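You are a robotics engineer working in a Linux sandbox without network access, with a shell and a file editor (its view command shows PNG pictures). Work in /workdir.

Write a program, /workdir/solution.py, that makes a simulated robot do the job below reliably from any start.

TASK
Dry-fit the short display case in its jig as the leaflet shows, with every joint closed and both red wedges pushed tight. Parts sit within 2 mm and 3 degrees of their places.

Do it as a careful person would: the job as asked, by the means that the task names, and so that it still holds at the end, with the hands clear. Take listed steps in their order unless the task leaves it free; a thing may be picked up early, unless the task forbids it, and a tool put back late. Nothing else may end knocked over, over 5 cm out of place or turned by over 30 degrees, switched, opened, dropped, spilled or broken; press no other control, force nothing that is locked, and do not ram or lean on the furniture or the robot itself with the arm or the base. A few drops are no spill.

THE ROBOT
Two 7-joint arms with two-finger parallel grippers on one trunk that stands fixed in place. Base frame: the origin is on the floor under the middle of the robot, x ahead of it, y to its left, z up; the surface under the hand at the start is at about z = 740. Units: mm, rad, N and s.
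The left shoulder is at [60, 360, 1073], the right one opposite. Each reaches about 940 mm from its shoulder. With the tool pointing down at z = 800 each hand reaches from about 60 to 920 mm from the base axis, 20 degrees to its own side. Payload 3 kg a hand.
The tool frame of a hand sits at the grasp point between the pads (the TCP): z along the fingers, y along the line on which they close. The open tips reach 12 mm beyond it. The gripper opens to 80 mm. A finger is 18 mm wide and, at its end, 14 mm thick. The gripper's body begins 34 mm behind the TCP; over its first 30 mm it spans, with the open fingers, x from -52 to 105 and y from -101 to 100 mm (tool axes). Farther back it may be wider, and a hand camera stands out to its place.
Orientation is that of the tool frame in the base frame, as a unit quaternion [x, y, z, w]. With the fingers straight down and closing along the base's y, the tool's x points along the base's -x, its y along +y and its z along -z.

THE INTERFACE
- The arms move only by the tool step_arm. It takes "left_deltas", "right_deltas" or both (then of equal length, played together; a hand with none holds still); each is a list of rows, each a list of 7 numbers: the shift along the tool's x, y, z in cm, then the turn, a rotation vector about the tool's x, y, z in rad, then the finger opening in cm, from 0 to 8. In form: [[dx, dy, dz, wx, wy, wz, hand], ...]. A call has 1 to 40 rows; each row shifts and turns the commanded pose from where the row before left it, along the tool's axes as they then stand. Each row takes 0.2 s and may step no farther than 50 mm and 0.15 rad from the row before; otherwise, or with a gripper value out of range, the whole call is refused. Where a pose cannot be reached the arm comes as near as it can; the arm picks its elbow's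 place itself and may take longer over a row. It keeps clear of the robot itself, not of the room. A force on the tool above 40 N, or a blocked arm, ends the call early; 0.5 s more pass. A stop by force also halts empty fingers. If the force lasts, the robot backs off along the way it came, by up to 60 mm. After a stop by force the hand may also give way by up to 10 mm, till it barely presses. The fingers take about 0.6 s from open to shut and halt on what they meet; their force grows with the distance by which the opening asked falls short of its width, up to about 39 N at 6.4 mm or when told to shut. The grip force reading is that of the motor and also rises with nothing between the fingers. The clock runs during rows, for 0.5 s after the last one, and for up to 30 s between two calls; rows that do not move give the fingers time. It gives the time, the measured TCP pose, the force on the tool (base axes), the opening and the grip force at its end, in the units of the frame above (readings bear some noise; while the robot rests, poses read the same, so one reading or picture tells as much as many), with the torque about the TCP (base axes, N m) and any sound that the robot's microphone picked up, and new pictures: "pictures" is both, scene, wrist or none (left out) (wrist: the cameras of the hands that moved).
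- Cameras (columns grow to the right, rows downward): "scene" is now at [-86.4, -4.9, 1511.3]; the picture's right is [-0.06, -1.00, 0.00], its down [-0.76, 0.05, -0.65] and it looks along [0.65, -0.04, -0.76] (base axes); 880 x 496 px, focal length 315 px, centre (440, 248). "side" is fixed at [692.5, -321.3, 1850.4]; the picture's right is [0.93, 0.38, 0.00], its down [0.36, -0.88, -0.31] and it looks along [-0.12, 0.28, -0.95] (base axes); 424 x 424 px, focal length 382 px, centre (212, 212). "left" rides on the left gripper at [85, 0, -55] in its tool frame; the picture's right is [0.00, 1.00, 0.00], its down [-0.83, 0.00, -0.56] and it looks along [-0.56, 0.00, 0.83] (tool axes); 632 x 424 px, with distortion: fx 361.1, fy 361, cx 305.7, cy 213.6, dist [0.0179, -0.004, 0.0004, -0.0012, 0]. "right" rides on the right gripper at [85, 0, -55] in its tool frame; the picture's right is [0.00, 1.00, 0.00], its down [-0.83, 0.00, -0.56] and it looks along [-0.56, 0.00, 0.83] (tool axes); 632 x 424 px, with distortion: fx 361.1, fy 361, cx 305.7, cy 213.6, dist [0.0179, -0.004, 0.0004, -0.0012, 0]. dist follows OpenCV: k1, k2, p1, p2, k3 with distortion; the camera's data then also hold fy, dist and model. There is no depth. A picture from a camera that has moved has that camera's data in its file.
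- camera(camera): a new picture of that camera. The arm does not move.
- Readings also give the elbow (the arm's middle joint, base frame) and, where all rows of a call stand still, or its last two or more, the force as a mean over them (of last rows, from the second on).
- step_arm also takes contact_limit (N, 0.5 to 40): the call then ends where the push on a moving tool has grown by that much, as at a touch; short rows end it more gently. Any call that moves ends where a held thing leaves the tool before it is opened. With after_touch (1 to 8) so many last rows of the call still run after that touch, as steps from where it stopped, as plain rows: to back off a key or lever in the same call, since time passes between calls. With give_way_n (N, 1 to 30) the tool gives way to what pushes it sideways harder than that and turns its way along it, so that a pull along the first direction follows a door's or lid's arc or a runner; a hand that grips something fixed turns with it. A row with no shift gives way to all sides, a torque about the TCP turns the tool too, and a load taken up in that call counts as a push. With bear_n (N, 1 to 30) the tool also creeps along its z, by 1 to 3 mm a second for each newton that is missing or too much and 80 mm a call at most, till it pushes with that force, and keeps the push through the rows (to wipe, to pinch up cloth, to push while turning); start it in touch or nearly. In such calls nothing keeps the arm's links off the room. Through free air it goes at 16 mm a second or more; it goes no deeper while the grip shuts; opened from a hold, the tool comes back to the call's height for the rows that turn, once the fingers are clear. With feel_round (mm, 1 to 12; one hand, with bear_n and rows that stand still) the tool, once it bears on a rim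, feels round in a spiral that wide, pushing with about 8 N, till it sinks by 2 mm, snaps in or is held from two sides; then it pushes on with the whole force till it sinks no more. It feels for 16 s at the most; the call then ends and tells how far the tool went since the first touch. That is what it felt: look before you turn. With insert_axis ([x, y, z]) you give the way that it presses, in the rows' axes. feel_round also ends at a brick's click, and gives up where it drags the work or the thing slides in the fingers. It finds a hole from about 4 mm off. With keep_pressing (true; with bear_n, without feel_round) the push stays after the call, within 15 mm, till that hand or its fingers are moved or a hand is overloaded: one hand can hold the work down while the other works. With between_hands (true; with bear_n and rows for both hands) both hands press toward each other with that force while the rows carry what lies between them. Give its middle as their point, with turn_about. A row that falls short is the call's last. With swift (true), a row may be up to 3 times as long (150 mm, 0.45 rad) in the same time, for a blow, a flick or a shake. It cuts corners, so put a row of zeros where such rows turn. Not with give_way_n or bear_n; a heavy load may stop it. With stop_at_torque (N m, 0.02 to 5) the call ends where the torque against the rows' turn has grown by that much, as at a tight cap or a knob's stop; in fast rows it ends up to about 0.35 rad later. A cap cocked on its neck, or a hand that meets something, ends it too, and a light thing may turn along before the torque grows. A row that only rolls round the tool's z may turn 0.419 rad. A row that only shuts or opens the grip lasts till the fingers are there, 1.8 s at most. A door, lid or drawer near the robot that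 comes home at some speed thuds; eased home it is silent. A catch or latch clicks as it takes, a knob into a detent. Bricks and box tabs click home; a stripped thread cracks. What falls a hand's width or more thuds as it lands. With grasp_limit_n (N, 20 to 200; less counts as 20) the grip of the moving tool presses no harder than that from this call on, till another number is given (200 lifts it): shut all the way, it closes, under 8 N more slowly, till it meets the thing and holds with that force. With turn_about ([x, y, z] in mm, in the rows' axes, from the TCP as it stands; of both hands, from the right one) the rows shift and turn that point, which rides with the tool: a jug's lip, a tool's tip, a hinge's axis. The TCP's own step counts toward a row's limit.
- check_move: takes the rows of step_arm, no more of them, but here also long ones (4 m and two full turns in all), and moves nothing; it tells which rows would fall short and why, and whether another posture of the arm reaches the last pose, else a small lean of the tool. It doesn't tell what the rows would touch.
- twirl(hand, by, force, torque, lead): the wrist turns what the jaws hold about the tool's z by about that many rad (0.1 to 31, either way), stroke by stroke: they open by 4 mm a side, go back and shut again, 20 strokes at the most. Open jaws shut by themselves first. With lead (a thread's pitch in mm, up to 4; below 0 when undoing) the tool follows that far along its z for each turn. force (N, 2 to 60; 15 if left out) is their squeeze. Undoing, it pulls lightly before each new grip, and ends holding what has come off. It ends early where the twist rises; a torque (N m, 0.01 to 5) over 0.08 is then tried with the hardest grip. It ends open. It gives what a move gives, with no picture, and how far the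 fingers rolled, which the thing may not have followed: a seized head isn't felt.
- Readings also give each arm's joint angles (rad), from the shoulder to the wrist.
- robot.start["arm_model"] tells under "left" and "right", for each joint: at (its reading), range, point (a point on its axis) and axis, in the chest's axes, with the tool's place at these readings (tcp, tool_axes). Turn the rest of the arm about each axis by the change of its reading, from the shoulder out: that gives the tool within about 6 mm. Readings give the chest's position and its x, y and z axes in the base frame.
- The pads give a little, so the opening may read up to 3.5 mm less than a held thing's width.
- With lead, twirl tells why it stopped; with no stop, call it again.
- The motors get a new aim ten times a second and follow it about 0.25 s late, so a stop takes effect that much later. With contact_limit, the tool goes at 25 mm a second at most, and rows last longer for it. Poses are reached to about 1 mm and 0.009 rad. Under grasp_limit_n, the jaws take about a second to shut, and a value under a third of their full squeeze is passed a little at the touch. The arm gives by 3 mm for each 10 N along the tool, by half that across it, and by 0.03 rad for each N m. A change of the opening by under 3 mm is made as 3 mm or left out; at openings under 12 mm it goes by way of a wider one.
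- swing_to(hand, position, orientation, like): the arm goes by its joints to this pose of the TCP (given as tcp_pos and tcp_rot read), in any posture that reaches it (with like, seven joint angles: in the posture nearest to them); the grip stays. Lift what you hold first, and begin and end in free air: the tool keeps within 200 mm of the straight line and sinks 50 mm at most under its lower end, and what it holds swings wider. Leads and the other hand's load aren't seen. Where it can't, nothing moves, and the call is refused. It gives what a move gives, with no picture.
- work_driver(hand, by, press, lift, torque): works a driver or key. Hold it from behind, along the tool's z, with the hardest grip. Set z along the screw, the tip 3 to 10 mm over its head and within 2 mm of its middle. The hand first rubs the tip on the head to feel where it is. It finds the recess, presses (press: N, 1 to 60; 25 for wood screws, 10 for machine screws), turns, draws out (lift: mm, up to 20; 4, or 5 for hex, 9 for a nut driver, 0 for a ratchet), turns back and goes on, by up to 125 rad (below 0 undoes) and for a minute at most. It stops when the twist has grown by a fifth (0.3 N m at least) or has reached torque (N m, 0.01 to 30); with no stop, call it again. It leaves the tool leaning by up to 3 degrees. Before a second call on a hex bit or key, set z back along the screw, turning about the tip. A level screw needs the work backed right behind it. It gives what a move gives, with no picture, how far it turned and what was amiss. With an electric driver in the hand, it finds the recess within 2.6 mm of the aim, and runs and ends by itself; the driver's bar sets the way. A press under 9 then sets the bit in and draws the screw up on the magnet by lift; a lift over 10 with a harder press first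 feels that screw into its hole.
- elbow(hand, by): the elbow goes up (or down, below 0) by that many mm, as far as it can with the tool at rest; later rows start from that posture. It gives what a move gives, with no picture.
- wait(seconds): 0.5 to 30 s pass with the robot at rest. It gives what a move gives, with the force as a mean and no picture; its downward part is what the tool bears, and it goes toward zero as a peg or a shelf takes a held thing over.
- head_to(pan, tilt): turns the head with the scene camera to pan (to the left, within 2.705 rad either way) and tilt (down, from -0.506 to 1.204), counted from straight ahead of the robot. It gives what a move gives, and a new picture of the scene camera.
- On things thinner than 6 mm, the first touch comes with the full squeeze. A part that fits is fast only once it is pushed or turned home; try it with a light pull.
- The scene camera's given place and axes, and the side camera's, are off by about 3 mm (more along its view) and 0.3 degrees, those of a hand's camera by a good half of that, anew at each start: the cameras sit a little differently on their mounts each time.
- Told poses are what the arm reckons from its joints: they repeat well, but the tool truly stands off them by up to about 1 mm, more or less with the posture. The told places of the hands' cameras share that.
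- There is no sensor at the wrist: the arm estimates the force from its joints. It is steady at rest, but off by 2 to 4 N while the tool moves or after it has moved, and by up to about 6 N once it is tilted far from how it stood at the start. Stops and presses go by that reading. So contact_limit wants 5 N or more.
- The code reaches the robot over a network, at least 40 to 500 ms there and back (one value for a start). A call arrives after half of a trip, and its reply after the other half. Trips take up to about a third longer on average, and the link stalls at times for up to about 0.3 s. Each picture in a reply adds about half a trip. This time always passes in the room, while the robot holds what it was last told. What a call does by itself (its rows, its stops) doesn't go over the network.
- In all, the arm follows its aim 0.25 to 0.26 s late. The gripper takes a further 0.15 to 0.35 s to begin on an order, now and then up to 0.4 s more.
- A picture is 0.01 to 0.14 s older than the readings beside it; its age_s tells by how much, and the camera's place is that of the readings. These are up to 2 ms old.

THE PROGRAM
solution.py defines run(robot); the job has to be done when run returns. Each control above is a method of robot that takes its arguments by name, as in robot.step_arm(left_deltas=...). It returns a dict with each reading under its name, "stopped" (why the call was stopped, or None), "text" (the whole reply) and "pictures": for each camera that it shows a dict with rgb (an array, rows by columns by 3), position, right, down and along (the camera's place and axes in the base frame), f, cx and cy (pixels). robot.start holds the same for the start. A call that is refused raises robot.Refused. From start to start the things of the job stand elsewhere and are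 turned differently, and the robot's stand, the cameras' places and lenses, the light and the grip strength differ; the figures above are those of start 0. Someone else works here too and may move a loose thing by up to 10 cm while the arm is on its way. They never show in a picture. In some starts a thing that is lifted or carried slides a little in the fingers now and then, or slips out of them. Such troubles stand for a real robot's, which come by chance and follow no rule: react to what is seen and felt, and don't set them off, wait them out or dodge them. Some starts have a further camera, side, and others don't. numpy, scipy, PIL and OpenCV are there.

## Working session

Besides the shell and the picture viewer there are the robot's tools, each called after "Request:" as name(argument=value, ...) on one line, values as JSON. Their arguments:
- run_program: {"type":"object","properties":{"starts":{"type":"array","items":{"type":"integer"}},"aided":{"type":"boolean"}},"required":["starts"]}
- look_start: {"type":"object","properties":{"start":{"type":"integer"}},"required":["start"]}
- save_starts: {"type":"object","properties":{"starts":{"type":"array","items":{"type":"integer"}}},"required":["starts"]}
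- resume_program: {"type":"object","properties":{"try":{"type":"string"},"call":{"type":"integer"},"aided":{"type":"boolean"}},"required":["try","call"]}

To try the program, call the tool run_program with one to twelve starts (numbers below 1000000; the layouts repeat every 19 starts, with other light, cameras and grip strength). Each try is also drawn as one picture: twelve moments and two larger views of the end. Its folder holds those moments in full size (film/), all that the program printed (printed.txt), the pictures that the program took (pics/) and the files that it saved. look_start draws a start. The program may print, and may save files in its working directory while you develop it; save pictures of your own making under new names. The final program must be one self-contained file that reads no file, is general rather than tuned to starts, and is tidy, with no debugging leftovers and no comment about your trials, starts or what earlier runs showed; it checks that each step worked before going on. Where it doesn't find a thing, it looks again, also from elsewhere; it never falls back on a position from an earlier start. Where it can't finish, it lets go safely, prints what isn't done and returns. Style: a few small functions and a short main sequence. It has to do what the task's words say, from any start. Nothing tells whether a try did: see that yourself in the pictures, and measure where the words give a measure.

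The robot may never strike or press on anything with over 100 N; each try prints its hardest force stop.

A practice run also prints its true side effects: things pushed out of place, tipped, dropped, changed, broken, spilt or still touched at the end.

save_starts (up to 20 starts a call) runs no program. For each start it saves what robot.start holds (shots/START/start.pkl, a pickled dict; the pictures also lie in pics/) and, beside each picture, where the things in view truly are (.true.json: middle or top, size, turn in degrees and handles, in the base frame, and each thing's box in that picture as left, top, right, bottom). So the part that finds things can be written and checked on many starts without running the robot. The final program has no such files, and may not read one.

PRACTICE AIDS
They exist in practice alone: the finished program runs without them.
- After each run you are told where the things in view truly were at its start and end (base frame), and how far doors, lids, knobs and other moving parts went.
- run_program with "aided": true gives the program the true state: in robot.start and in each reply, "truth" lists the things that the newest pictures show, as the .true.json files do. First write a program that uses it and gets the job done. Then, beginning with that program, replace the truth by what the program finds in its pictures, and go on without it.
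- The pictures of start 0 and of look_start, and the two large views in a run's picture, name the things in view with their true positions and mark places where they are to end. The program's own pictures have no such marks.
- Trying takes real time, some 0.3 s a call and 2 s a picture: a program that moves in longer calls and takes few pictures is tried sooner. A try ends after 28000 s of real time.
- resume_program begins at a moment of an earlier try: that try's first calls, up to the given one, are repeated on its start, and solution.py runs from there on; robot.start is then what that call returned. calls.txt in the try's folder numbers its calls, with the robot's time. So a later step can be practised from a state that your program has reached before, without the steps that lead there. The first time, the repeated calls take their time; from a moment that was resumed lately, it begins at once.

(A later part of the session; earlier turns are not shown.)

```bash
cd /workdir; ls; wc -l src/*; cat mk.sh; cat src/a_shapes.py src/b_vision.py
```

```text
lib0.py
mk.sh
pics
runs
shots
solution.py
src
start0
tmp
  176 src/a_shapes.py
  160 src/b_vision.py
  156 src/c_find.py
  123 src/d_hand.py
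  143 src/e_plan.py
  331 src/f_bench.py
  154 src/g_steps.py
   73 src/x_dev.py
   13 src/x_survey.py
   34 src/x_test.py
 1363 total
#!/bin/bash
# dev build: mk.sh [state file] [last step]
cd /workdir
cat src/[a-g]_*.py src/x_dev.py > solution.py
if [ -n "$1" ] && [ "$1" != - ]; then echo "RESUME = '/workdir/$1'" >> solution.py; python -c "import pickle;print('call',pickle.load(open('$1','rb'))['calls'])"; else echo "RESUME = None" >> solution.py; fi
echo "LAST = ${2:-None}" >> solution.py
python -m pyflakes solution.py 2>/dev/null; python -c "import solution"
"""Dry-fit the short display case in its jig, in the order of the leaflet.

Lengths are in mm, angles in rad, and poses are 4 x 4 matrices in the base frame. Every part has
its length along its own x, is gripped across its y, and has its origin in the middle of its foot.
"""
from collections import namedtuple
from copy import copy
from functools import lru_cache
from itertools import cycle, permutations, product

import cv2
import numpy as np
from scipy.spatial.transform import Rotation

inv = np.linalg.inv
norm = np.linalg.norm
QUARTER = np.pi / 2


class Trouble(Exception):
    """A step did not work out."""


class Slipped(Trouble):
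    """A part has left the hand."""


# ---------------------------------------------------------------- poses and solids

def pose(x=0.0, y=0.0, z=0.0, yaw=0.0, pitch=0.0, roll=0.0):
    matrix = np.eye(4)
    matrix[:3, :3] = Rotation.from_euler("xyz", [roll, pitch, yaw]).as_matrix()
    matrix[:3, 3] = x, y, z
    return matrix


def from_twist(twist):
    matrix = pose(*twist[:3])
    matrix[:3, :3] = Rotation.from_rotvec(twist[3:]).as_matrix()
    return matrix


def to_twist(matrix):
    return np.r_[matrix[:3, 3], Rotation.from_matrix(matrix[:3, :3]).as_rotvec()]


def apply(matrix, points):
    return points @ matrix[:3, :3].T + matrix[:3, 3]


def yaw_of(matrix):
    return np.arctan2(-matrix[0, 1], matrix[1, 1])


def wrap(angle):
    return (angle + np.pi) % (2 * np.pi) - np.pi


FACES = np.array([(0, 3, 2, 1), (4, 5, 6, 7), (0, 1, 5, 4), (1, 2, 6, 5), (2, 3, 7, 6), (3, 0, 4, 7)])
EDGES = [(0, 1), (1, 2), (2, 3), (3, 0), (4, 5), (5, 6), (6, 7), (7, 4), (0, 4), (1, 5), (2, 6), (3, 7)]


def prism(outline, low, high, order=(0, 1, 2)):
    """The eight corners of a four-sided prism; order deals its coordinates out to x, y and z."""
    return np.array([[*corner, level] for level in (low, high) for corner in outline], float)[:, order]


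def box(x0, x1, y0, y1, z0, z1):
    return prism([(x0, y0), (x1, y0), (x1, y1), (x0, y1)], z0, z1)


def planes(solids):
    """Outward normals and offsets of the faces of convex solids."""
    corners = solids[:, FACES]
    normals = np.cross(corners[:, :, 2] - corners[:, :, 0], corners[:, :, 3] - corners[:, :, 1])
    normals /= norm(normals, axis=-1, keepdims=True)
    middles = corners.mean(2)
    normals *= np.sign(((middles - solids.mean(1)[:, None]) * normals).sum(-1))[..., None]
    return normals, (normals * middles).sum(-1)


def clearance(points, solids):
    """For each point, about how far it lies outside the nearest solid."""
    normals, offsets = planes(solids)
    return (np.tensordot(points, normals, (1, 2)) - offsets).max(-1).min(-1)


def hidden(points, eye, solids):
    """Which points the solids hide from the eye."""
    normals, offsets = planes(solids)
    start = (np.tensordot(points, normals, (1, 2)) - offsets + 0.15).astype(np.float32)
    end = (normals @ eye - offsets + 0.15).astype(np.float32)
    crossing = start / np.where(start == end, 1e-6, start - end)
    enters = np.where(start > 0, np.where(end > 0, 2, crossing), 0).max(-1)
    leaves = np.where((start <= 0) & (end > 0), crossing, 1).min(-1)
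    return (enters < leaves).any(-1)


class Shape:
    """A rigid shape made of convex solids, with points and directions sampled along its edges."""

    def __init__(self, solids, spacing=1.2):
        self.solids = np.array(solids)
        self.low, self.high = self.solids.min((0, 1)), self.solids.max((0, 1))
        points, directions = [], []
        for solid in self.solids:
            for a, b in EDGES:
                span = solid[b] - solid[a]
                count = max(2, int(norm(span) / spacing))
                points += [solid[a] + span * (k + 0.5) / count for k in range(count)]
                directions += [span / norm(span)] * count
        points, directions = np.array(points), np.array(directions)
        u = np.cross(directions, np.where(abs(directions[:, 2:]) > 0.7, [1, 0, 0], [0, 0, 1]))
        v = np.cross(directions, u)
        filled = sum(clearance(points + 0.15 * (a * u + b * v), self.solids) < 0
                     for a in (-1, 1) for b in (-1, 1))
        self.points, self.directions = points[filled % 2 == 1], directions[filled % 2 == 1]


# ---------------------------------------------------------------- the kit

HOUSINGS = 36.0 * np.arange(-3, 4)


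def jig_solids():
    """Plate, far fence, left fence, pad and wedge blocks; the origin is under the case's middle."""
    blocks = [prism([(-141.8, y - 39.8), (-122.2, y - 39.8), (-111.3, y + 39.8), (-141.8, y + 39.8)], 0, 13.7)
              for y in (110, -90)]
    return [box(-144.8, 99.2, -189.9, 189.9, -12, 0), box(80.6, 98.3, -179.8, 179.8, 0, 27.6),
            box(-49.6, 80.6, 160.6, 178.5, 0, 27.6), box(-57.8, 57.8, -140.7, 140.7, 0, 6)] + blocks


def side_solids():
    """A side, with its groove and its housings toward -y."""
    walls = np.r_[-144, np.add.outer(HOUSINGS, [-3.1, 3.1]).ravel(), 144].reshape(-1, 2)
    tails = [(-144, -160, 7.2, 4.8, 24.0, 21.5), (-144, -160, 30.4, 27.9, 47.0, 44.5),
             (144, 160, 7.2, 4.8, 47.0, 44.5)]
    return ([box(-144, 144, -1.6, 8, 0, 52), box(-144, 144, -8, 0, 0, 5.5)]
            + [box(a, b, -8, 0, 12, 52) for a, b in walls]
            + [prism([(root, a), (tip, b), (tip, c), (root, d)], -8, 8, (0, 2, 1))
               for root, tip, a, b, c, d in tails])


def end_solids():
    """An end piece, with its inner face, where the pins are widest, toward -y."""
    pins = [(0, 0, 4.5, 6.9), (22, 24.5, 27.5, 30), (45.1, 47.5, 52, 52)]
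    return [box(-64, 64, -8, 8, 0, 52)] + [
        prism([(-8, a), (8, b), (8, c), (-8, d)], x0, x1, (2, 0, 1))
        for x0, x1 in ((-80, -64), (64, 80)) for a, b, c, d in pins]


SHAPES = {
    "jig": Shape(jig_solids(), 1.6),
    "side": Shape(side_solids()),
    "end": Shape(end_solids()),
    "board": Shape([box(-69.5, 69.5, -23.7, 23.7, 0.3, 5.2)]),
    "wedge": Shape([prism([(-39.9, -9.7), (39.9, -20.7), (39.9, 20.9), (-39.9, 20.9)], 0, 23.9)]),
    "divider": Shape([box(-69.45, 69.45, -2.87, 2.87, 0, 39.8)]),
    "board rack": Shape([box(-76, 76, -34, 34, -15.5, -1.5)], 3),
    "divider rack": Shape([box(-64, 64, -17, 17, -9, 10)], 3),
    "leaflet": Shape([prism([(0, 6), (2, 6), (143, 273), (141, 273)], -210, 210, (0, 2, 1))], 2),
}
REVERSIBLE = ("board", "divider")


class Body:
    """A thing of known shape. While a hand holds it, its pose counts from that hand's tool."""

    def __init__(self, kind, at, foreseen=False):
        self.kind, self.shape, self.pose = kind, SHAPES[kind], at
        self.hand = self.stood = None
        self.fitted, self.foreseen = False, foreseen

    def solids(self):
        return apply(self.pose, self.shape.solids)


# ---------------------------------------------------------------- pictures

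def camera_pose(picture):
    axes = np.column_stack([picture["right"], picture["down"], picture["along"]])
    return from_twist(np.r_[picture["position"], Rotation.from_matrix(axes).as_rotvec()])


def finger_solids(opening):
    """Both fingers in the tool frame."""
    half = opening / 2
    return np.array([solid * [1, side, 1] for side in (-1, 1) for solid in (
        box(-9.5, 9.5, half, half + 14.5, -8, 12),
        prism([(half + 1, -8), (half + 16, -5), (half + 28, -36), (half + 1, -36)], -11, 11, (2, 0, 1)))])


class Mount:
    """The pose of a hand's camera in the tool frame, as told and as found, and how it renders grey."""

    def __init__(self, told):
        self.told, self.pose = told, told.copy()
        self.grey = None


class View:
    """One picture of a hand's camera, with the pose that the tool had."""

    def __init__(self, picture, mount, opening, place):
        self.told = camera_pose(picture) @ inv(mount.told)
        self.told[:3, 3] = place
        self.pose = self.told.copy()
        self.mount = mount
        self.lens = np.array([[picture["f"], 0, picture["cx"]], [0, picture.get("fy", picture["f"]), picture["cy"]],
                              [0, 0, 1]])
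        rgb = np.asarray(picture["rgb"], np.float32)
        source = cv2.initUndistortRectifyMap(self.lens, np.array(picture.get("dist", [0.0] * 5)), None, self.lens,
                                             rgb.shape[1::-1], cv2.CV_32FC1)
        self.image = cv2.remap(cv2.GaussianBlur(rgb, (0, 0), 0.6), *source, cv2.INTER_CUBIC)
        self.free = self.clear_of_fingers(opening)

    def camera(self):
        return self.pose @ self.mount.pose

    def project(self, points):
        """Pixels of points given in the camera's frame."""
        return points[..., :2] / np.maximum(points[..., 2:], 1) * self.lens.diagonal()[:2] + self.lens[:2, 2]

    def clear_of_fingers(self, opening):
        covered = (self.image.max(-1) <= 0).astype(np.uint8)
        for solid in apply(inv(self.mount.pose), finger_solids(opening)):
            cv2.fillConvexPoly(covered, cv2.convexHull(self.project(solid).round().astype(np.int32)), 1)
        covered[[0, -1]] = covered[:, [0, -1]] = 1
        return cv2.dilate(covered, np.ones((9, 9), np.uint8)) == 0

    def shows(self, pixels):
        column, row = np.clip(pixels.round(), 0, np.array(self.free.shape[::-1]) - 1).astype(int).T
        return self.free[row, column]

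    @staticmethod
    def sample(pixels, image):
        flat = pixels.reshape(len(pixels), -1, 2).astype(np.float32)
        values = cv2.remap(image, flat, None, cv2.INTER_CUBIC, borderMode=cv2.BORDER_REPLICATE)
        return values.reshape(*pixels.shape[:-1], -1)

    def placed(self, body):
        """The pose of a body in the camera's frame."""
        return inv(self.mount.pose if body.hand else self.camera()) @ body.pose

    def visible(self, body, bodies):
        """The numbers of a body's edge points that the picture shows; fewer of them where it is far."""
        local = apply(self.placed(body), body.shape.points)
        stride = (local[:, 2] / 60).round().clip(1, 4)
        seen = np.flatnonzero((np.arange(len(local)) % stride == 0) & (local[:, 2] > 20)
                              & self.shows(self.project(local)))
        for other in bodies:
            solids = apply(self.placed(other), other.shape.solids)
            outline, pixels = self.project(solids.reshape(-1, 3)), self.project(local[seen])
            behind = ((pixels > outline.min(0)) & (pixels < outline.max(0))).all(1) | (solids[..., 2].min() < 20)
            if behind.any():
                behind[behind] = hidden(local[seen[behind]], np.zeros(3), solids)
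                seen = seen[~behind]
        return seen

    def edges(self, body, seen, reach):
        """For the seen edge points: the way across them, how far off the picture's edge is, and how strong.

        The offset counts in pixels, or in steps of 0.45 mm where the body is so near that these are longer.
        """
        at = self.placed(body)
        points = apply(at, body.shape.points[seen])
        pixels = self.project(points)
        along = self.project(points + body.shape.directions[seen] @ at[:3, :3].T) - pixels
        along /= np.maximum(norm(along, axis=1, keepdims=True), 1e-6)
        across = along[:, ::-1] * [1, -1] * np.maximum(0.45 * self.lens[0, 0] / points[:, 2:], 1)
        steps = np.arange(-reach - 1, reach + 1.01, 0.5)
        strips = (pixels[:, None, None] + steps[:, None, None] * across[:, None, None]
                  + np.arange(-2, 3)[:, None] * along[:, None, None])
        profile = np.log(self.sample(strips, self.image).mean(2).clip(0) + 25)
        slope = norm(profile[:, 2:] - profile[:, :-2], axis=-1)
        before, here, after = slope[:, :-2], slope[:, 1:-1], slope[:, 2:]
        merit = ((here >= before) & (here >= after)) * np.minimum(here, 0.15)
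        best = np.arange(len(points)), (merit * np.exp(-0.5 * (steps[2:-2] / reach) ** 2)).argmax(1)
        bend = np.minimum(before[best] - 2 * here[best] + after[best], -1e-6)
        offset = steps[2:-2][best[1]] + np.clip(0.25 * (before[best] - after[best]) / bend, -0.25, 0.25)
        return across / (across ** 2).sum(1, keepdims=True).clip(1), offset, merit[best] / 0.15


def edge_terms(view, body, seen, reach):
    """Weighted pixel errors of a body's edges, and how they change with each pose they rest on."""
    across, offset, strength = view.edges(body, seen, reach)
    weight = np.sqrt(0.5 * strength * (strength > 0.3) / (1 + (3 * offset / reach) ** 2) ** 2)
    local = apply(view.placed(body), body.shape.points[seen])
    depth = local[:, 2:]
    pull = np.c_[across, -(across * local[:, :2]).sum(1, keepdims=True) / depth] * view.lens[0, 0] / depth
    chain = {body: (inv(view.placed(body)), 1), view.mount: (np.eye(4), -1)}
    if not body.hand:
        chain[view] = (view.mount.pose, -1)
    slopes = {}
    for owner, (frame, sign) in chain.items():
        force = pull @ frame[:3, :3].T
        slopes[owner] = sign * weight[:, None] * np.c_[force, np.cross(apply(frame, local), force)]
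    return weight * offset, slopes


def fit(views, used, bodies, slack, reaches):
    """Move the poses named in slack (with their spreads) till the used bodies lie on the edges seen."""
    owners = list(slack)
    first = [owner.pose.copy() for owner in owners]
    firmness = 1 / np.concatenate([slack[owner] for owner in owners]) ** 2
    for stage, reach in enumerate(reaches):
        if stage % 3 == 0:
            pairs = [(view, body, view.visible(body, bodies)) for view in views for body in used]
        moved = np.concatenate([to_twist(inv(at) @ owner.pose) for at, owner in zip(first, owners)])
        normal, right = np.diag(firmness), -firmness * moved
        for view, body, seen in pairs:
            if len(seen) > 3:
                errors, slopes = edge_terms(view, body, seen, reach)
                rows = np.hstack([slopes.get(owner, np.zeros((len(errors), 6))) for owner in owners])
                normal, right = normal + rows.T @ rows, right + rows.T @ errors
        for owner, step in zip(owners, np.linalg.solve(normal, right).reshape(-1, 6)):
            owner.pose = owner.pose @ from_twist(step)


def spread(xy, z, tilt, yaw):
    return np.array([xy, xy, z, tilt, tilt, yaw])


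def matches(views, body, bodies):
    """For each edge point of a body that a view should show: whether it does."""
    hits = [np.zeros(0, bool)]
    for view in views:
        seen = view.visible(body, bodies)
        if len(seen):
            _, offset, strength = view.edges(body, seen, 2)
            hits.append((abs(offset) < 1) & (strength > 0.3))
    return np.concatenate(hits)


def support(hits):
    return hits.mean() if len(hits) > 15 else 0.0
```

```bash
cd /workdir; cat src/c_find.py src/d_hand.py
```

```text
# ---------------------------------------------------------------- finding things

TABLE = 740.0
NEAR_RIGHT, FAR_LEFT = (280, -650), (1080, 850)
CELL = 2.0
LEVEL, ASKEW = spread(6, 0.7, 0.004, 0.1), spread(6, 5, 0.08, 0.1)

# A tint is red over green, green over blue and brightness, against the table's grey, with their leeways.
CHERRY = (0.47, 0.38, 0.13), (0.13, 0.15, 0.45)
WALNUT = (0.30, 0.19, -0.37), (0.13, 0.14, 0.45)
MAPLE = (0.09, 0.17, 0.65), (0.13, 0.17, 0.3)
RED = (0.96, 0.29, -0.26), (0.3, 0.25, 0.6)
GREY = (0.05, 0.10, 0.25), (0.12, 0.14, 0.6)
WHITE = (0.02, 0.03, 0.65), (0.12, 0.14, 0.42)

# The top face looked for: its tint and size, its height over the thing's origin, and the heights over the
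# table at which that origin may stand, the usual one first.
Look = namedtuple("Look", "count tint size top feet")
LOOKS = {
    "jig": Look(1, GREY, (116, 282), 6, (12,)),
    "side": Look(2, CHERRY, (320, 16), 52, (0, 12)),
    "end": Look(2, CHERRY, (160, 16), 52, (0, 12)),
    "board": Look(6, WALNUT, (139, 47), 5.2, (16, 22, 0, 9, 34, 52, 64)),
    "wedge": Look(2, RED, (80, 40), 24, (0, 12, 22, 50, 64)),
    "divider": Look(7, MAPLE, (139, 6), 39.8, (9, 0, 24)),
}


def tinted(view, tint):
    """For each pixel, from 0 to 1: how well it has this tint."""
    red, green, blue = cv2.split(np.log(view.image.clip(2) / view.mount.grey))
    wanted, leeway = np.float32(tint)
    error = ((cv2.merge([red - green, green - blue, (red + green + blue) / 3]) - wanted) / leeway) ** 2
    return 1 / (1 + error.sum(-1) ** 2)


def tint_map(views, tint, corner, shape):
    """A map of a level plane, rows along x and columns along y: how well it has the tint in the views."""
    total, count = np.zeros((2, *shape), np.float32)
    for view in views:
        warp = view.lens @ (inv(view.camera()) @ pose(*corner))[:3, [1, 0, 3]] * [CELL, CELL, 1]
        like, shown = (cv2.warpPerspective(np.float32(layer), warp, shape[::-1], flags=cv2.WARP_INVERSE_MAP | 1)
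                       for layer in (tinted(view, tint), view.free))
        depth = np.add.outer(warp[2, 1] * np.arange(shape[0]), warp[2, 0] * np.arange(shape[1])) + warp[2, 2]
        weight = shown * (depth > 50) * (100 / depth.clip(50)) ** 3
        total += weight * like
        count += weight
    return total / np.maximum(count, 1e-9)


def template(size, yaw):
    """Weights that sum to one over a turned rectangle and to minus one over a rim round it."""
    half = np.ceil((norm(size) / 2 + 14) / CELL)
    x, y = np.mgrid[-half:half + 1, -half:half + 1] * CELL
    gap = np.maximum(abs(x * np.cos(yaw) + y * np.sin(yaw)) - size[0] / 2,
                     abs(y * np.cos(yaw) - x * np.sin(yaw)) - size[1] / 2)
    top, rim = gap < 0, (gap > 2) & (gap < 12)
    return np.float32(top / top.sum() - rim / rim.sum())


def candidates(views, look, foot):
    """Poses at which such a thing seems to stand, the likeliest first."""
    corner = np.r_[NEAR_RIGHT, TABLE + foot + look.top]
    like = tint_map(views, look.tint, corner, tuple(int(span / CELL) for span in np.subtract(FAR_LEFT, NEAR_RIGHT)))
    yaws = np.radians(np.arange(-90, 90, 3))
    scores = np.array([cv2.filter2D(like, -1, template(look.size, yaw), borderType=cv2.BORDER_CONSTANT)
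                       for yaw in yaws])
    best = scores.max(0)
    peaks = np.argwhere((best >= cv2.dilate(best, np.ones((15, 15)))) & (best > 0.2))
    for row, column in sorted(peaks, key=lambda peak: -best[tuple(peak)])[:look.count + 12]:
        yield pose(*corner + [CELL * row, CELL * column, -look.top], yaws[scores[:, row, column].argmax()])


def clearest(views, body, count):
    """The views that show the most of a body, in the most detail."""
    def worth(view):
        local = apply(view.placed(body), body.shape.points)
        return (view.shows(view.project(local)) / local[:, 2].clip(50) ** 2).sum()

    return sorted(views, key=worth, reverse=True)[:count]


def refit(views, body, others, slack=LEVEL):
    """Fit a body to the views, from where it is thought to be; gives its matches."""
    loose = [copy(view) for view in views]
    slack = {body: slack, **{view: spread(0.3, 0.3, 0.0005, 0.0005) for view in loose}}
    fit(loose, [body], others + [body], slack, (7, 5, 4, 3, 2, 2))
    return matches(loose, body, others + [body])


def settle(views, kind, at, others, slack):
    """Fit a thing near this pose, whichever way round suits the views; gives it after its support."""
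    results = []
    for x, y in ((0, 0), (-5, 0), (5, 0), (0, -5), (0, 5), (-5, 5), (5, 5), (-5, -5), (5, -5)):
        for turn in (0,) if kind in REVERSIBLE else (0, np.pi):
            body = Body(kind, at @ pose(x, y, 0, turn) @ inv(GRIPS[kind].line) if kind == "wedge" else at @ pose(x, y, 0, turn))
            hits = refit(views, body, others, slack)
            results.append(((hits - 0.5).sum(), support(hits), body))
        _, score, best = max(results, key=lambda result: result[0])
        if score > 0.9 or score < 0.3 or (score > 0.8 and len(results) >= 6):
            break
    best.score = score
    return score, best


def overlap(body, other):
    """Whether a body's middle line runs through another body."""
    low, high = body.shape.low, body.shape.high
    core = (low + high) / 2 + np.outer([-0.3, 0, 0.3], (high - low) * [1, 0, 0])
    return clearance(apply(body.pose, core), other.solids()).min() < 1


def find(views, kind, count, known):
    """Up to so many things of a kind, the ones that the views bear out best, apart from the known bodies."""
    look, sure, unsure = LOOKS[kind], [], []
    for foot in look.feet:
        for at in candidates(views, look, foot) if len(sure) < count else ():
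            guess = Body(kind, at)
            if len(sure) < count and not any(overlap(guess, other) for other in known + sure):
                score, body = settle(clearest(views, guess, 4), kind, at, known + sure, LEVEL if foot == look.feet[0] else ASKEW)
                if score > 0.75 and not any(overlap(body, other) for other in sure):
                    sure.append(body)
                elif score > 0.55:
                    unsure.append((score, body))
    for _, body in sorted(unsure, key=lambda entry: -entry[0]):
        if len(sure) < count and not any(overlap(body, other) for other in sure):
            sure.append(body)
    return sure


def calibrate(views, jig):
    """Find how the cameras sit on the hands, and the jig's exact place, from many views of the jig."""
    jig.pose = pose(*jig.pose[:2, 3], TABLE + 12, yaw_of(jig.pose))
    slack = {jig: spread(5, 0.3, 0.0005, 0.03), **{view.mount: spread(2, 2, 0.004, 0.004) for view in views},
             **{view: spread(0.4, 0.4, 0.0007, 0.0007) for view in views}}
    fit(views, [jig], [jig], slack, (8, 6, 5, 4, 3, 2, 2, 2))


def find_leaflet(views, jig):
    """The leaflet's pose behind the jig: white inside its foot and flanks, and not white outside."""
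    corners = SHAPES["leaflet"].solids[0]
    foot, up = (corners[0] + corners[4]) / 2, corners[3] - corners[0]
    border = ([(0, y, 0.02, 0) for y in np.linspace(-200, 200, 15)]
              + [(rise, 210 * side, 0, -6 * side) for rise in np.linspace(0.05, 0.65, 10) for side in (-1, 1)])
    pairs = np.array([[foot + (rise + sign * rise_in) * up + [0, y + sign * y_in, 0] for sign in (1, -1)]
                      for rise, y, rise_in, y_in in border])
    trials = [jig.pose @ pose(x, y, TABLE - jig.pose[2, 3], yaw) for x in range(110, 400, 6)
              for y in range(-150, 151, 6) for yaw in np.radians(range(-12, 13, 3))]
    points = np.array([apply(trial, pairs) for trial in trials], np.float32)
    score = 0
    for view in views:
        pixels = view.project(apply(np.float32(inv(view.camera())), points))
        white = view.sample(pixels, np.where(view.free, tinted(view, WHITE), np.nan))
        score += np.nansum(white[:, :, 0, 0] - white[:, :, 1, 0], 1)
    return Body("leaflet", trials[np.argmax(score)])

# ---------------------------------------------------------------- the hands

DOWN = np.diag([-1.0, 1.0, -1.0, 1.0])
TIP = 12.5


def tool_pose(x, y, z, yaw=0.0, pitch=0.0):
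    """Fingers down; with yaw 0 the camera is on the robot's side, and pitch makes it look steeper."""
    return pose(x, y, z, yaw, pitch) @ DOWN


def raised(at, height):
    return pose(z=height) @ at


@lru_cache(None)
def gripper(opening):
    """The gripper's body and fingers in the tool frame."""
    return Shape([box(-52, 105, -101, 101, -110, -34), *finger_solids(opening)], 5)


class Hand:
    def __init__(self, robot, name):
        self.robot, self.name = robot, name
        self.side = 1 if name == "left" else -1
        self.shoulder = np.add(robot.start["chest position"], robot.start["arm_model"][name]["point"][0])
        self.drift, self.lag = np.eye(4), np.zeros(3)
        self.opening = 80.0
        self.read(robot.start)
        self.aim = self.told.copy()
        self.mount = Mount(inv(self.told) @ camera_pose(robot.start["pictures"][name]))

    def read(self, reply):
        turn = Rotation.from_quat(reply[self.name + "_tcp_rot"]).as_rotvec()
        self.told = from_twist(np.r_[reply[self.name + "_tcp_pos"], turn])
        self.width = reply[self.name + "_gripper_width"]
        self.force = np.array(reply[self.name + "_wrist_force"])
        self.reply = reply

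    def where(self):
        """The tool's pose, with the drift between the arm's reckoning and the jig taken out."""
        return inv(self.drift) @ self.told

    def bearing(self, at):
        return np.arctan2(*(at[:3, 3] - self.shoulder)[1::-1])

    def roll(self, at):
        """How far the wrist's last joint is from the middle of its range with the tool at this pose."""
        return wrap(yaw_of(at) - self.bearing(at) + self.side * np.pi / 4)

    def spare(self, at):
        """How much farther the arm could stretch with the tool at this pose."""
        flange = at[:3, 3] - 207 * at[:3, 2] - self.shoulder
        along = flange @ at[:3, 2]
        return 719 - np.hypot(norm(flange - along * at[:3, 2]) - 88, along)

    def drawn_in(self, at):
        """This pose, or one nearer to the shoulder if it is hard to reach."""
        while self.spare(at) < 12:
            at = pose(*(self.shoulder - at[:3, 3])[:2] * 0.01) @ at
        return at

    def path(self, start, goal, step):
        """Poses that lead from one to another, with the wrist rolling the way that its range allows."""
        turn = self.roll(goal) + self.bearing(goal) - self.roll(start) - self.bearing(start)
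        tilt = to_twist(inv(pose(yaw=turn) @ start) @ goal)[3:]
        shift = goal[:3, 3] - start[:3, 3]
        count = int(np.ceil(max(norm(shift) / step, (abs(turn) + norm(tilt)) / min(0.14, step / 60), 1)))
        for share in np.arange(1, count + 1) / count:
            at = pose(yaw=share * turn) @ start @ from_twist(np.r_[0, 0, 0, share * tilt])
            at[:3, 3] = start[:3, 3] + share * shift
            yield at

    def row(self, at):
        """The row that takes the aim to this pose, in the whole tenths of a mm that the robot keeps."""
        twist = to_twist(inv(self.aim) @ at)
        twist = np.r_[twist[:3].round(1), twist[3:].round(4)]
        self.aim = self.aim @ from_twist(twist)
        return [*map(float, (twist * [0.1, 0.1, 0.1, 1, 1, 1]).round(4)), self.opening / 10]

    def move(self, *goals, step=35.0, rest=0, **options):
        """Go through these poses; tells whether the arm got there without a stop."""
        rows = [self.row(at) for goal in goals for at in self.path(self.aim, pose(*self.lag) @ self.drift @ goal, step)]
        rows += [[0.0] * 6 + [self.opening / 10]] * rest
        for first in range(0, len(rows), 40):
            self.read(self.robot.step_arm(**{self.name + "_deltas": rows[first:first + 40]}, **options))
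            if self.reply["stopped"] or "out of reach" in self.reply["text"]:
                log("  STOP", (self.reply["stopped"] or " ".join(l for l in self.reply["text"].split("\n") if "reach" in l))[:110], self.force, self.told[:3, 3])
                self.aim = self.told.copy()
                if "left the tool" in self.reply["text"]:
                    raise Slipped(f"a part slipped out of the {self.name} hand")
                return False
        return True

    def go(self, *goals, step=35.0):
        """A move through free air, after which the aim is drawn toward what the arm tells."""
        self.lag = np.zeros(3)
        if not self.move(*goals, step=step, rest=1):
            raise Trouble(f"the {self.name} arm stopped on its way: {self.reply['stopped'] or 'out of reach'}")
        self.aim = self.aim @ from_twist(0.25 * to_twist(inv(self.aim) @ self.told))

    def steer(self, goals, axes):
        """Slide through poses; after each, aim ahead by what friction holds the tool back along these axes."""
        for goal in goals:
            if not self.move(goal, step=2, rest=1, contact_limit=15):
                return False
            log("    steer", (self.where() - goal)[:3, 3], self.force)
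            self.lag = (self.lag + 0.7 * (goal - self.where())[:3, 3] * axes).clip(-2, 2)
        return True

    def grip(self, opening):
        self.opening = float(opening)
        self.move(rest=3)

    def holding(self, width):
        return self.opening == 0 and abs(self.width - width) < 0.12 * width + 1.5

    def look(self):
        reply = self.robot.camera(camera=self.name)
        view = View(reply["pictures"][self.name], self.mount, self.width, self.told[:3, 3])
        view.pose = inv(self.drift) @ view.told
        return view
```

```bash
cd /workdir; cat src/e_plan.py
```

```text
# ---------------------------------------------------------------- choosing a grasp

# Width across the pads and the play to open with; the pads' line in the part's frame; and the choices of
# height, of place along the part, of pitch in the pads, and of tipping or twisting the part as they close.
Grip = namedtuple("Grip", "width play line heights offsets pitches tips twists")
LEANS = np.radians([0, -10, 10, -20, 20])
TIPS = np.radians([0, -6, 6, -12, 12, -17, 17, -22, 22])
GRIPS = {
    "side": Grip(16, 10, pose(), (43, 50), (0, -36, 36, -72, 72), LEANS, TIPS, (0,)),
    "end": Grip(16, 10, pose(), (43, 50), (0, -30, 30), LEANS, TIPS, (0,)),
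    "board": Grip(47.6, 10, pose(), (14,), (-60, 60), (0,), (0,), (0,)),
    "wedge": Grip(38, 10, pose(y=2.8, yaw=-0.07), (23, 29), (0, -18, 18), np.r_[LEANS, -0.52, 0.52], TIPS[:5],
                  (0, -0.25, 0.25, -0.5, 0.5)),
    "divider": Grip(5.8, 8, pose(), (34,), (0, -20, 20, -40, 40), LEANS, (0,), (0,)),
}

EASY, DEAR, HOPELESS = 45, 70, 1000

# The tool's pose in a part's frame as it is held and as it is picked, and the opening to pick it with.
Way = namedtuple("Way", "hold pick opening cost")
Grasp = namedtuple("Grasp", "hand part way goal cost")


@lru_cache(None)
def holds(kind):
    """The ways to hold a part between the pads."""
    grip, ways = GRIPS[kind], []
    for height, offset, pitch, tip, twist, turn in product(*grip[3:], (0, np.pi)):
        hold = grip.line @ tool_pose(offset, 0, height, turn, pitch)
        depth, slant = SHAPES[kind].high[2] - height + TIP, grip.width / 2 * abs(np.tan(tip))
        pivot = grip.line @ pose(offset, 0, height - TIP + depth / 2)
        rise = max(slant - pivot[2, 3] * (1 - np.cos(tip)), 0)
        pick = pivot @ pose(z=rise, yaw=twist, roll=tip) @ inv(pivot) @ hold
        opening = grip.width / np.cos(tip) / np.cos(twist) + depth * abs(np.tan(tip)) + 22 * abs(np.tan(twist))
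        cost = height - grip.heights[0] + 0.4 * abs(offset) + 100 * abs(pitch) + 120 * abs(tip) + 80 * abs(twist)
        if depth - slant - rise > 3:
            ways += [Way(pose(yaw=flip) @ hold, pick, round(opening + grip.play), cost)
                     for flip in ((0, np.pi) if kind in REVERSIBLE else (0,))]
    return ways


def release(kind):
    return round(GRIPS[kind].width + 8)


def gap(shape, at, bodies, least=10.0):
    """The distance between a shape at this pose and the bodies, where it is under the least one given."""
    points = apply(at, shape.points)
    low, high = points.min(0) - least, points.max(0) + least
    for body in bodies:
        solids = body.solids()
        if (solids.min((0, 1)) < high).all() and (solids.max((0, 1)) > low).all():
            least = min(least, clearance(points, solids).min(),
                        clearance(apply(inv(at) @ body.pose, body.shape.points[::5]), shape.solids).min())
    return least


def strain(hand, at, spare):
    """A cost for working near the arm's limits, and an endless one beyond them."""
    left, roll = hand.spare(at) - spare, np.degrees(abs(hand.roll(at)))
    return np.inf if left < 0 or roll > 155 else max(30 - left, 0) + max(roll - 100, 0) / 3


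def can_pick(part, way, others):
    """Whether the gripper has room round a part."""
    shape, at = gripper(way.opening), part.pose @ way.pick
    return (clearance(apply(inv(way.hold), part.shape.points), shape.solids[:1]).min() > 2
            and apply(at, shape.points)[:, 2].min() > TABLE + 1.5 and gap(shape, at, others) > 2)


def can_put(part, hold, goal, others):
    """Whether the gripper has room to let a part go at a pose."""
    return gap(gripper(release(part.kind)), goal @ hold, others) > 0.5


def plan(hands, parts, ways, goal, bodies, dearest=HOPELESS):
    """The cheapest grasp that brings one of the parts to a pose, or just lifts it, if there is any."""
    options = []
    for hand, part, way in product(hands, parts, [way for way in ways if way.cost < dearest]):
        cost = way.cost + strain(hand, part.pose @ way.pick, 6)
        if cost < dearest and goal is not None:
            cost += strain(hand, goal @ way.hold, 14)
            cost += 3 * abs(yaw_of(goal @ way.hold)) + 0.01 * norm((part.pose - goal)[:2, 3])
        if cost < dearest:
            options.append(Grasp(hand, part, way, goal, cost))
    for grasp in sorted(options, key=price):
        others = [body for body in bodies if body is not grasp.part]
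        if can_pick(grasp.part, grasp.way, others) and (goal is None or can_put(grasp.part, grasp.way.hold, goal, others)):
            return grasp
    return None


def price(grasp):
    return grasp.cost if grasp else HOPELESS


def spots(shape, near, others, area):
    """Free places for a shape within an area of the table, those that differ least from a pose first."""
    changes = product((0, 20, 45, 80, 130, 190, 260, 340), np.radians(range(0, 360, 30)),
                      (0, -0.5, 0.5, -1.2, 1.2, -1.8, 1.8))
    for reach, way, turn in sorted(changes, key=lambda change: change[0] + 60 * abs(change[2])):
        at = pose(*near[:2, 3] + [reach * np.cos(way), reach * np.sin(way)], TABLE, yaw_of(near) + turn)
        corners = apply(at, box(*np.c_[shape.low, shape.high].ravel()))[:4, :2]
        if (reach or not way) and all(cv2.pointPolygonTest(area, tuple(corner), False) > 0 for corner in corners):
            if gap(shape, at, others) > 8:
                yield at


def removal(hands, part, suits, bodies, area):
    """A grasp that takes a part to the nearest free place that suits."""
    others = [body for body in bodies if body is not part]
    standing = [body for body in others if not body.foreseen]
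    lift = plan(hands, [part], holds(part.kind), None, standing)
    if lift is None:
        return None
    ways = [way for way in holds(part.kind) if way.cost < lift.cost + 25
            and min(strain(hand, part.pose @ way.pick, 6) for hand in hands) < np.inf and can_pick(part, way, standing)]
    for spot in spots(part.shape, part.pose, others, area):
        grasp = plan(hands, [part], ways, spot, standing, lift.cost + 25)
        if grasp and suits(Body(part.kind, spot), others):
            return grasp
    return None


def rearrangement(hands, wanted, goal, bodies, area):
    """The easiest move of a loose part that helps to fetch one of the wanted parts: of itself or of one in its way."""
    ways, standing = holds(wanted[0].kind), [body for body in bodies if not body.foreseen]

    def handy(moved, others):
        return plan(hands, [moved], ways, goal, [body for body in others if not body.foreseen], EASY)

    def aside(moved, others):
        return (gap(moved.shape, moved.pose, wanted, 110) >= 110
                and plan(hands, [moved], holds(moved.kind), None, others, EASY))

    lift = price(plan(hands, wanted, ways, None, standing))
    moves = [removal(hands, part, handy, bodies, area) for part in wanted if part.kind not in REVERSIBLE]
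    for part in standing if lift > EASY else ():
        if part.kind in ("side", "end", "wedge") and not part.fitted and gap(part.shape, part.pose, wanted, 110) < 110:
            if part not in wanted and price(plan(hands, wanted, ways, None, [body for body in standing if body is not part])) < lift - 15:
                moves.append(removal(hands, part, aside, bodies, area))
    return min(moves, key=price, default=None)
```

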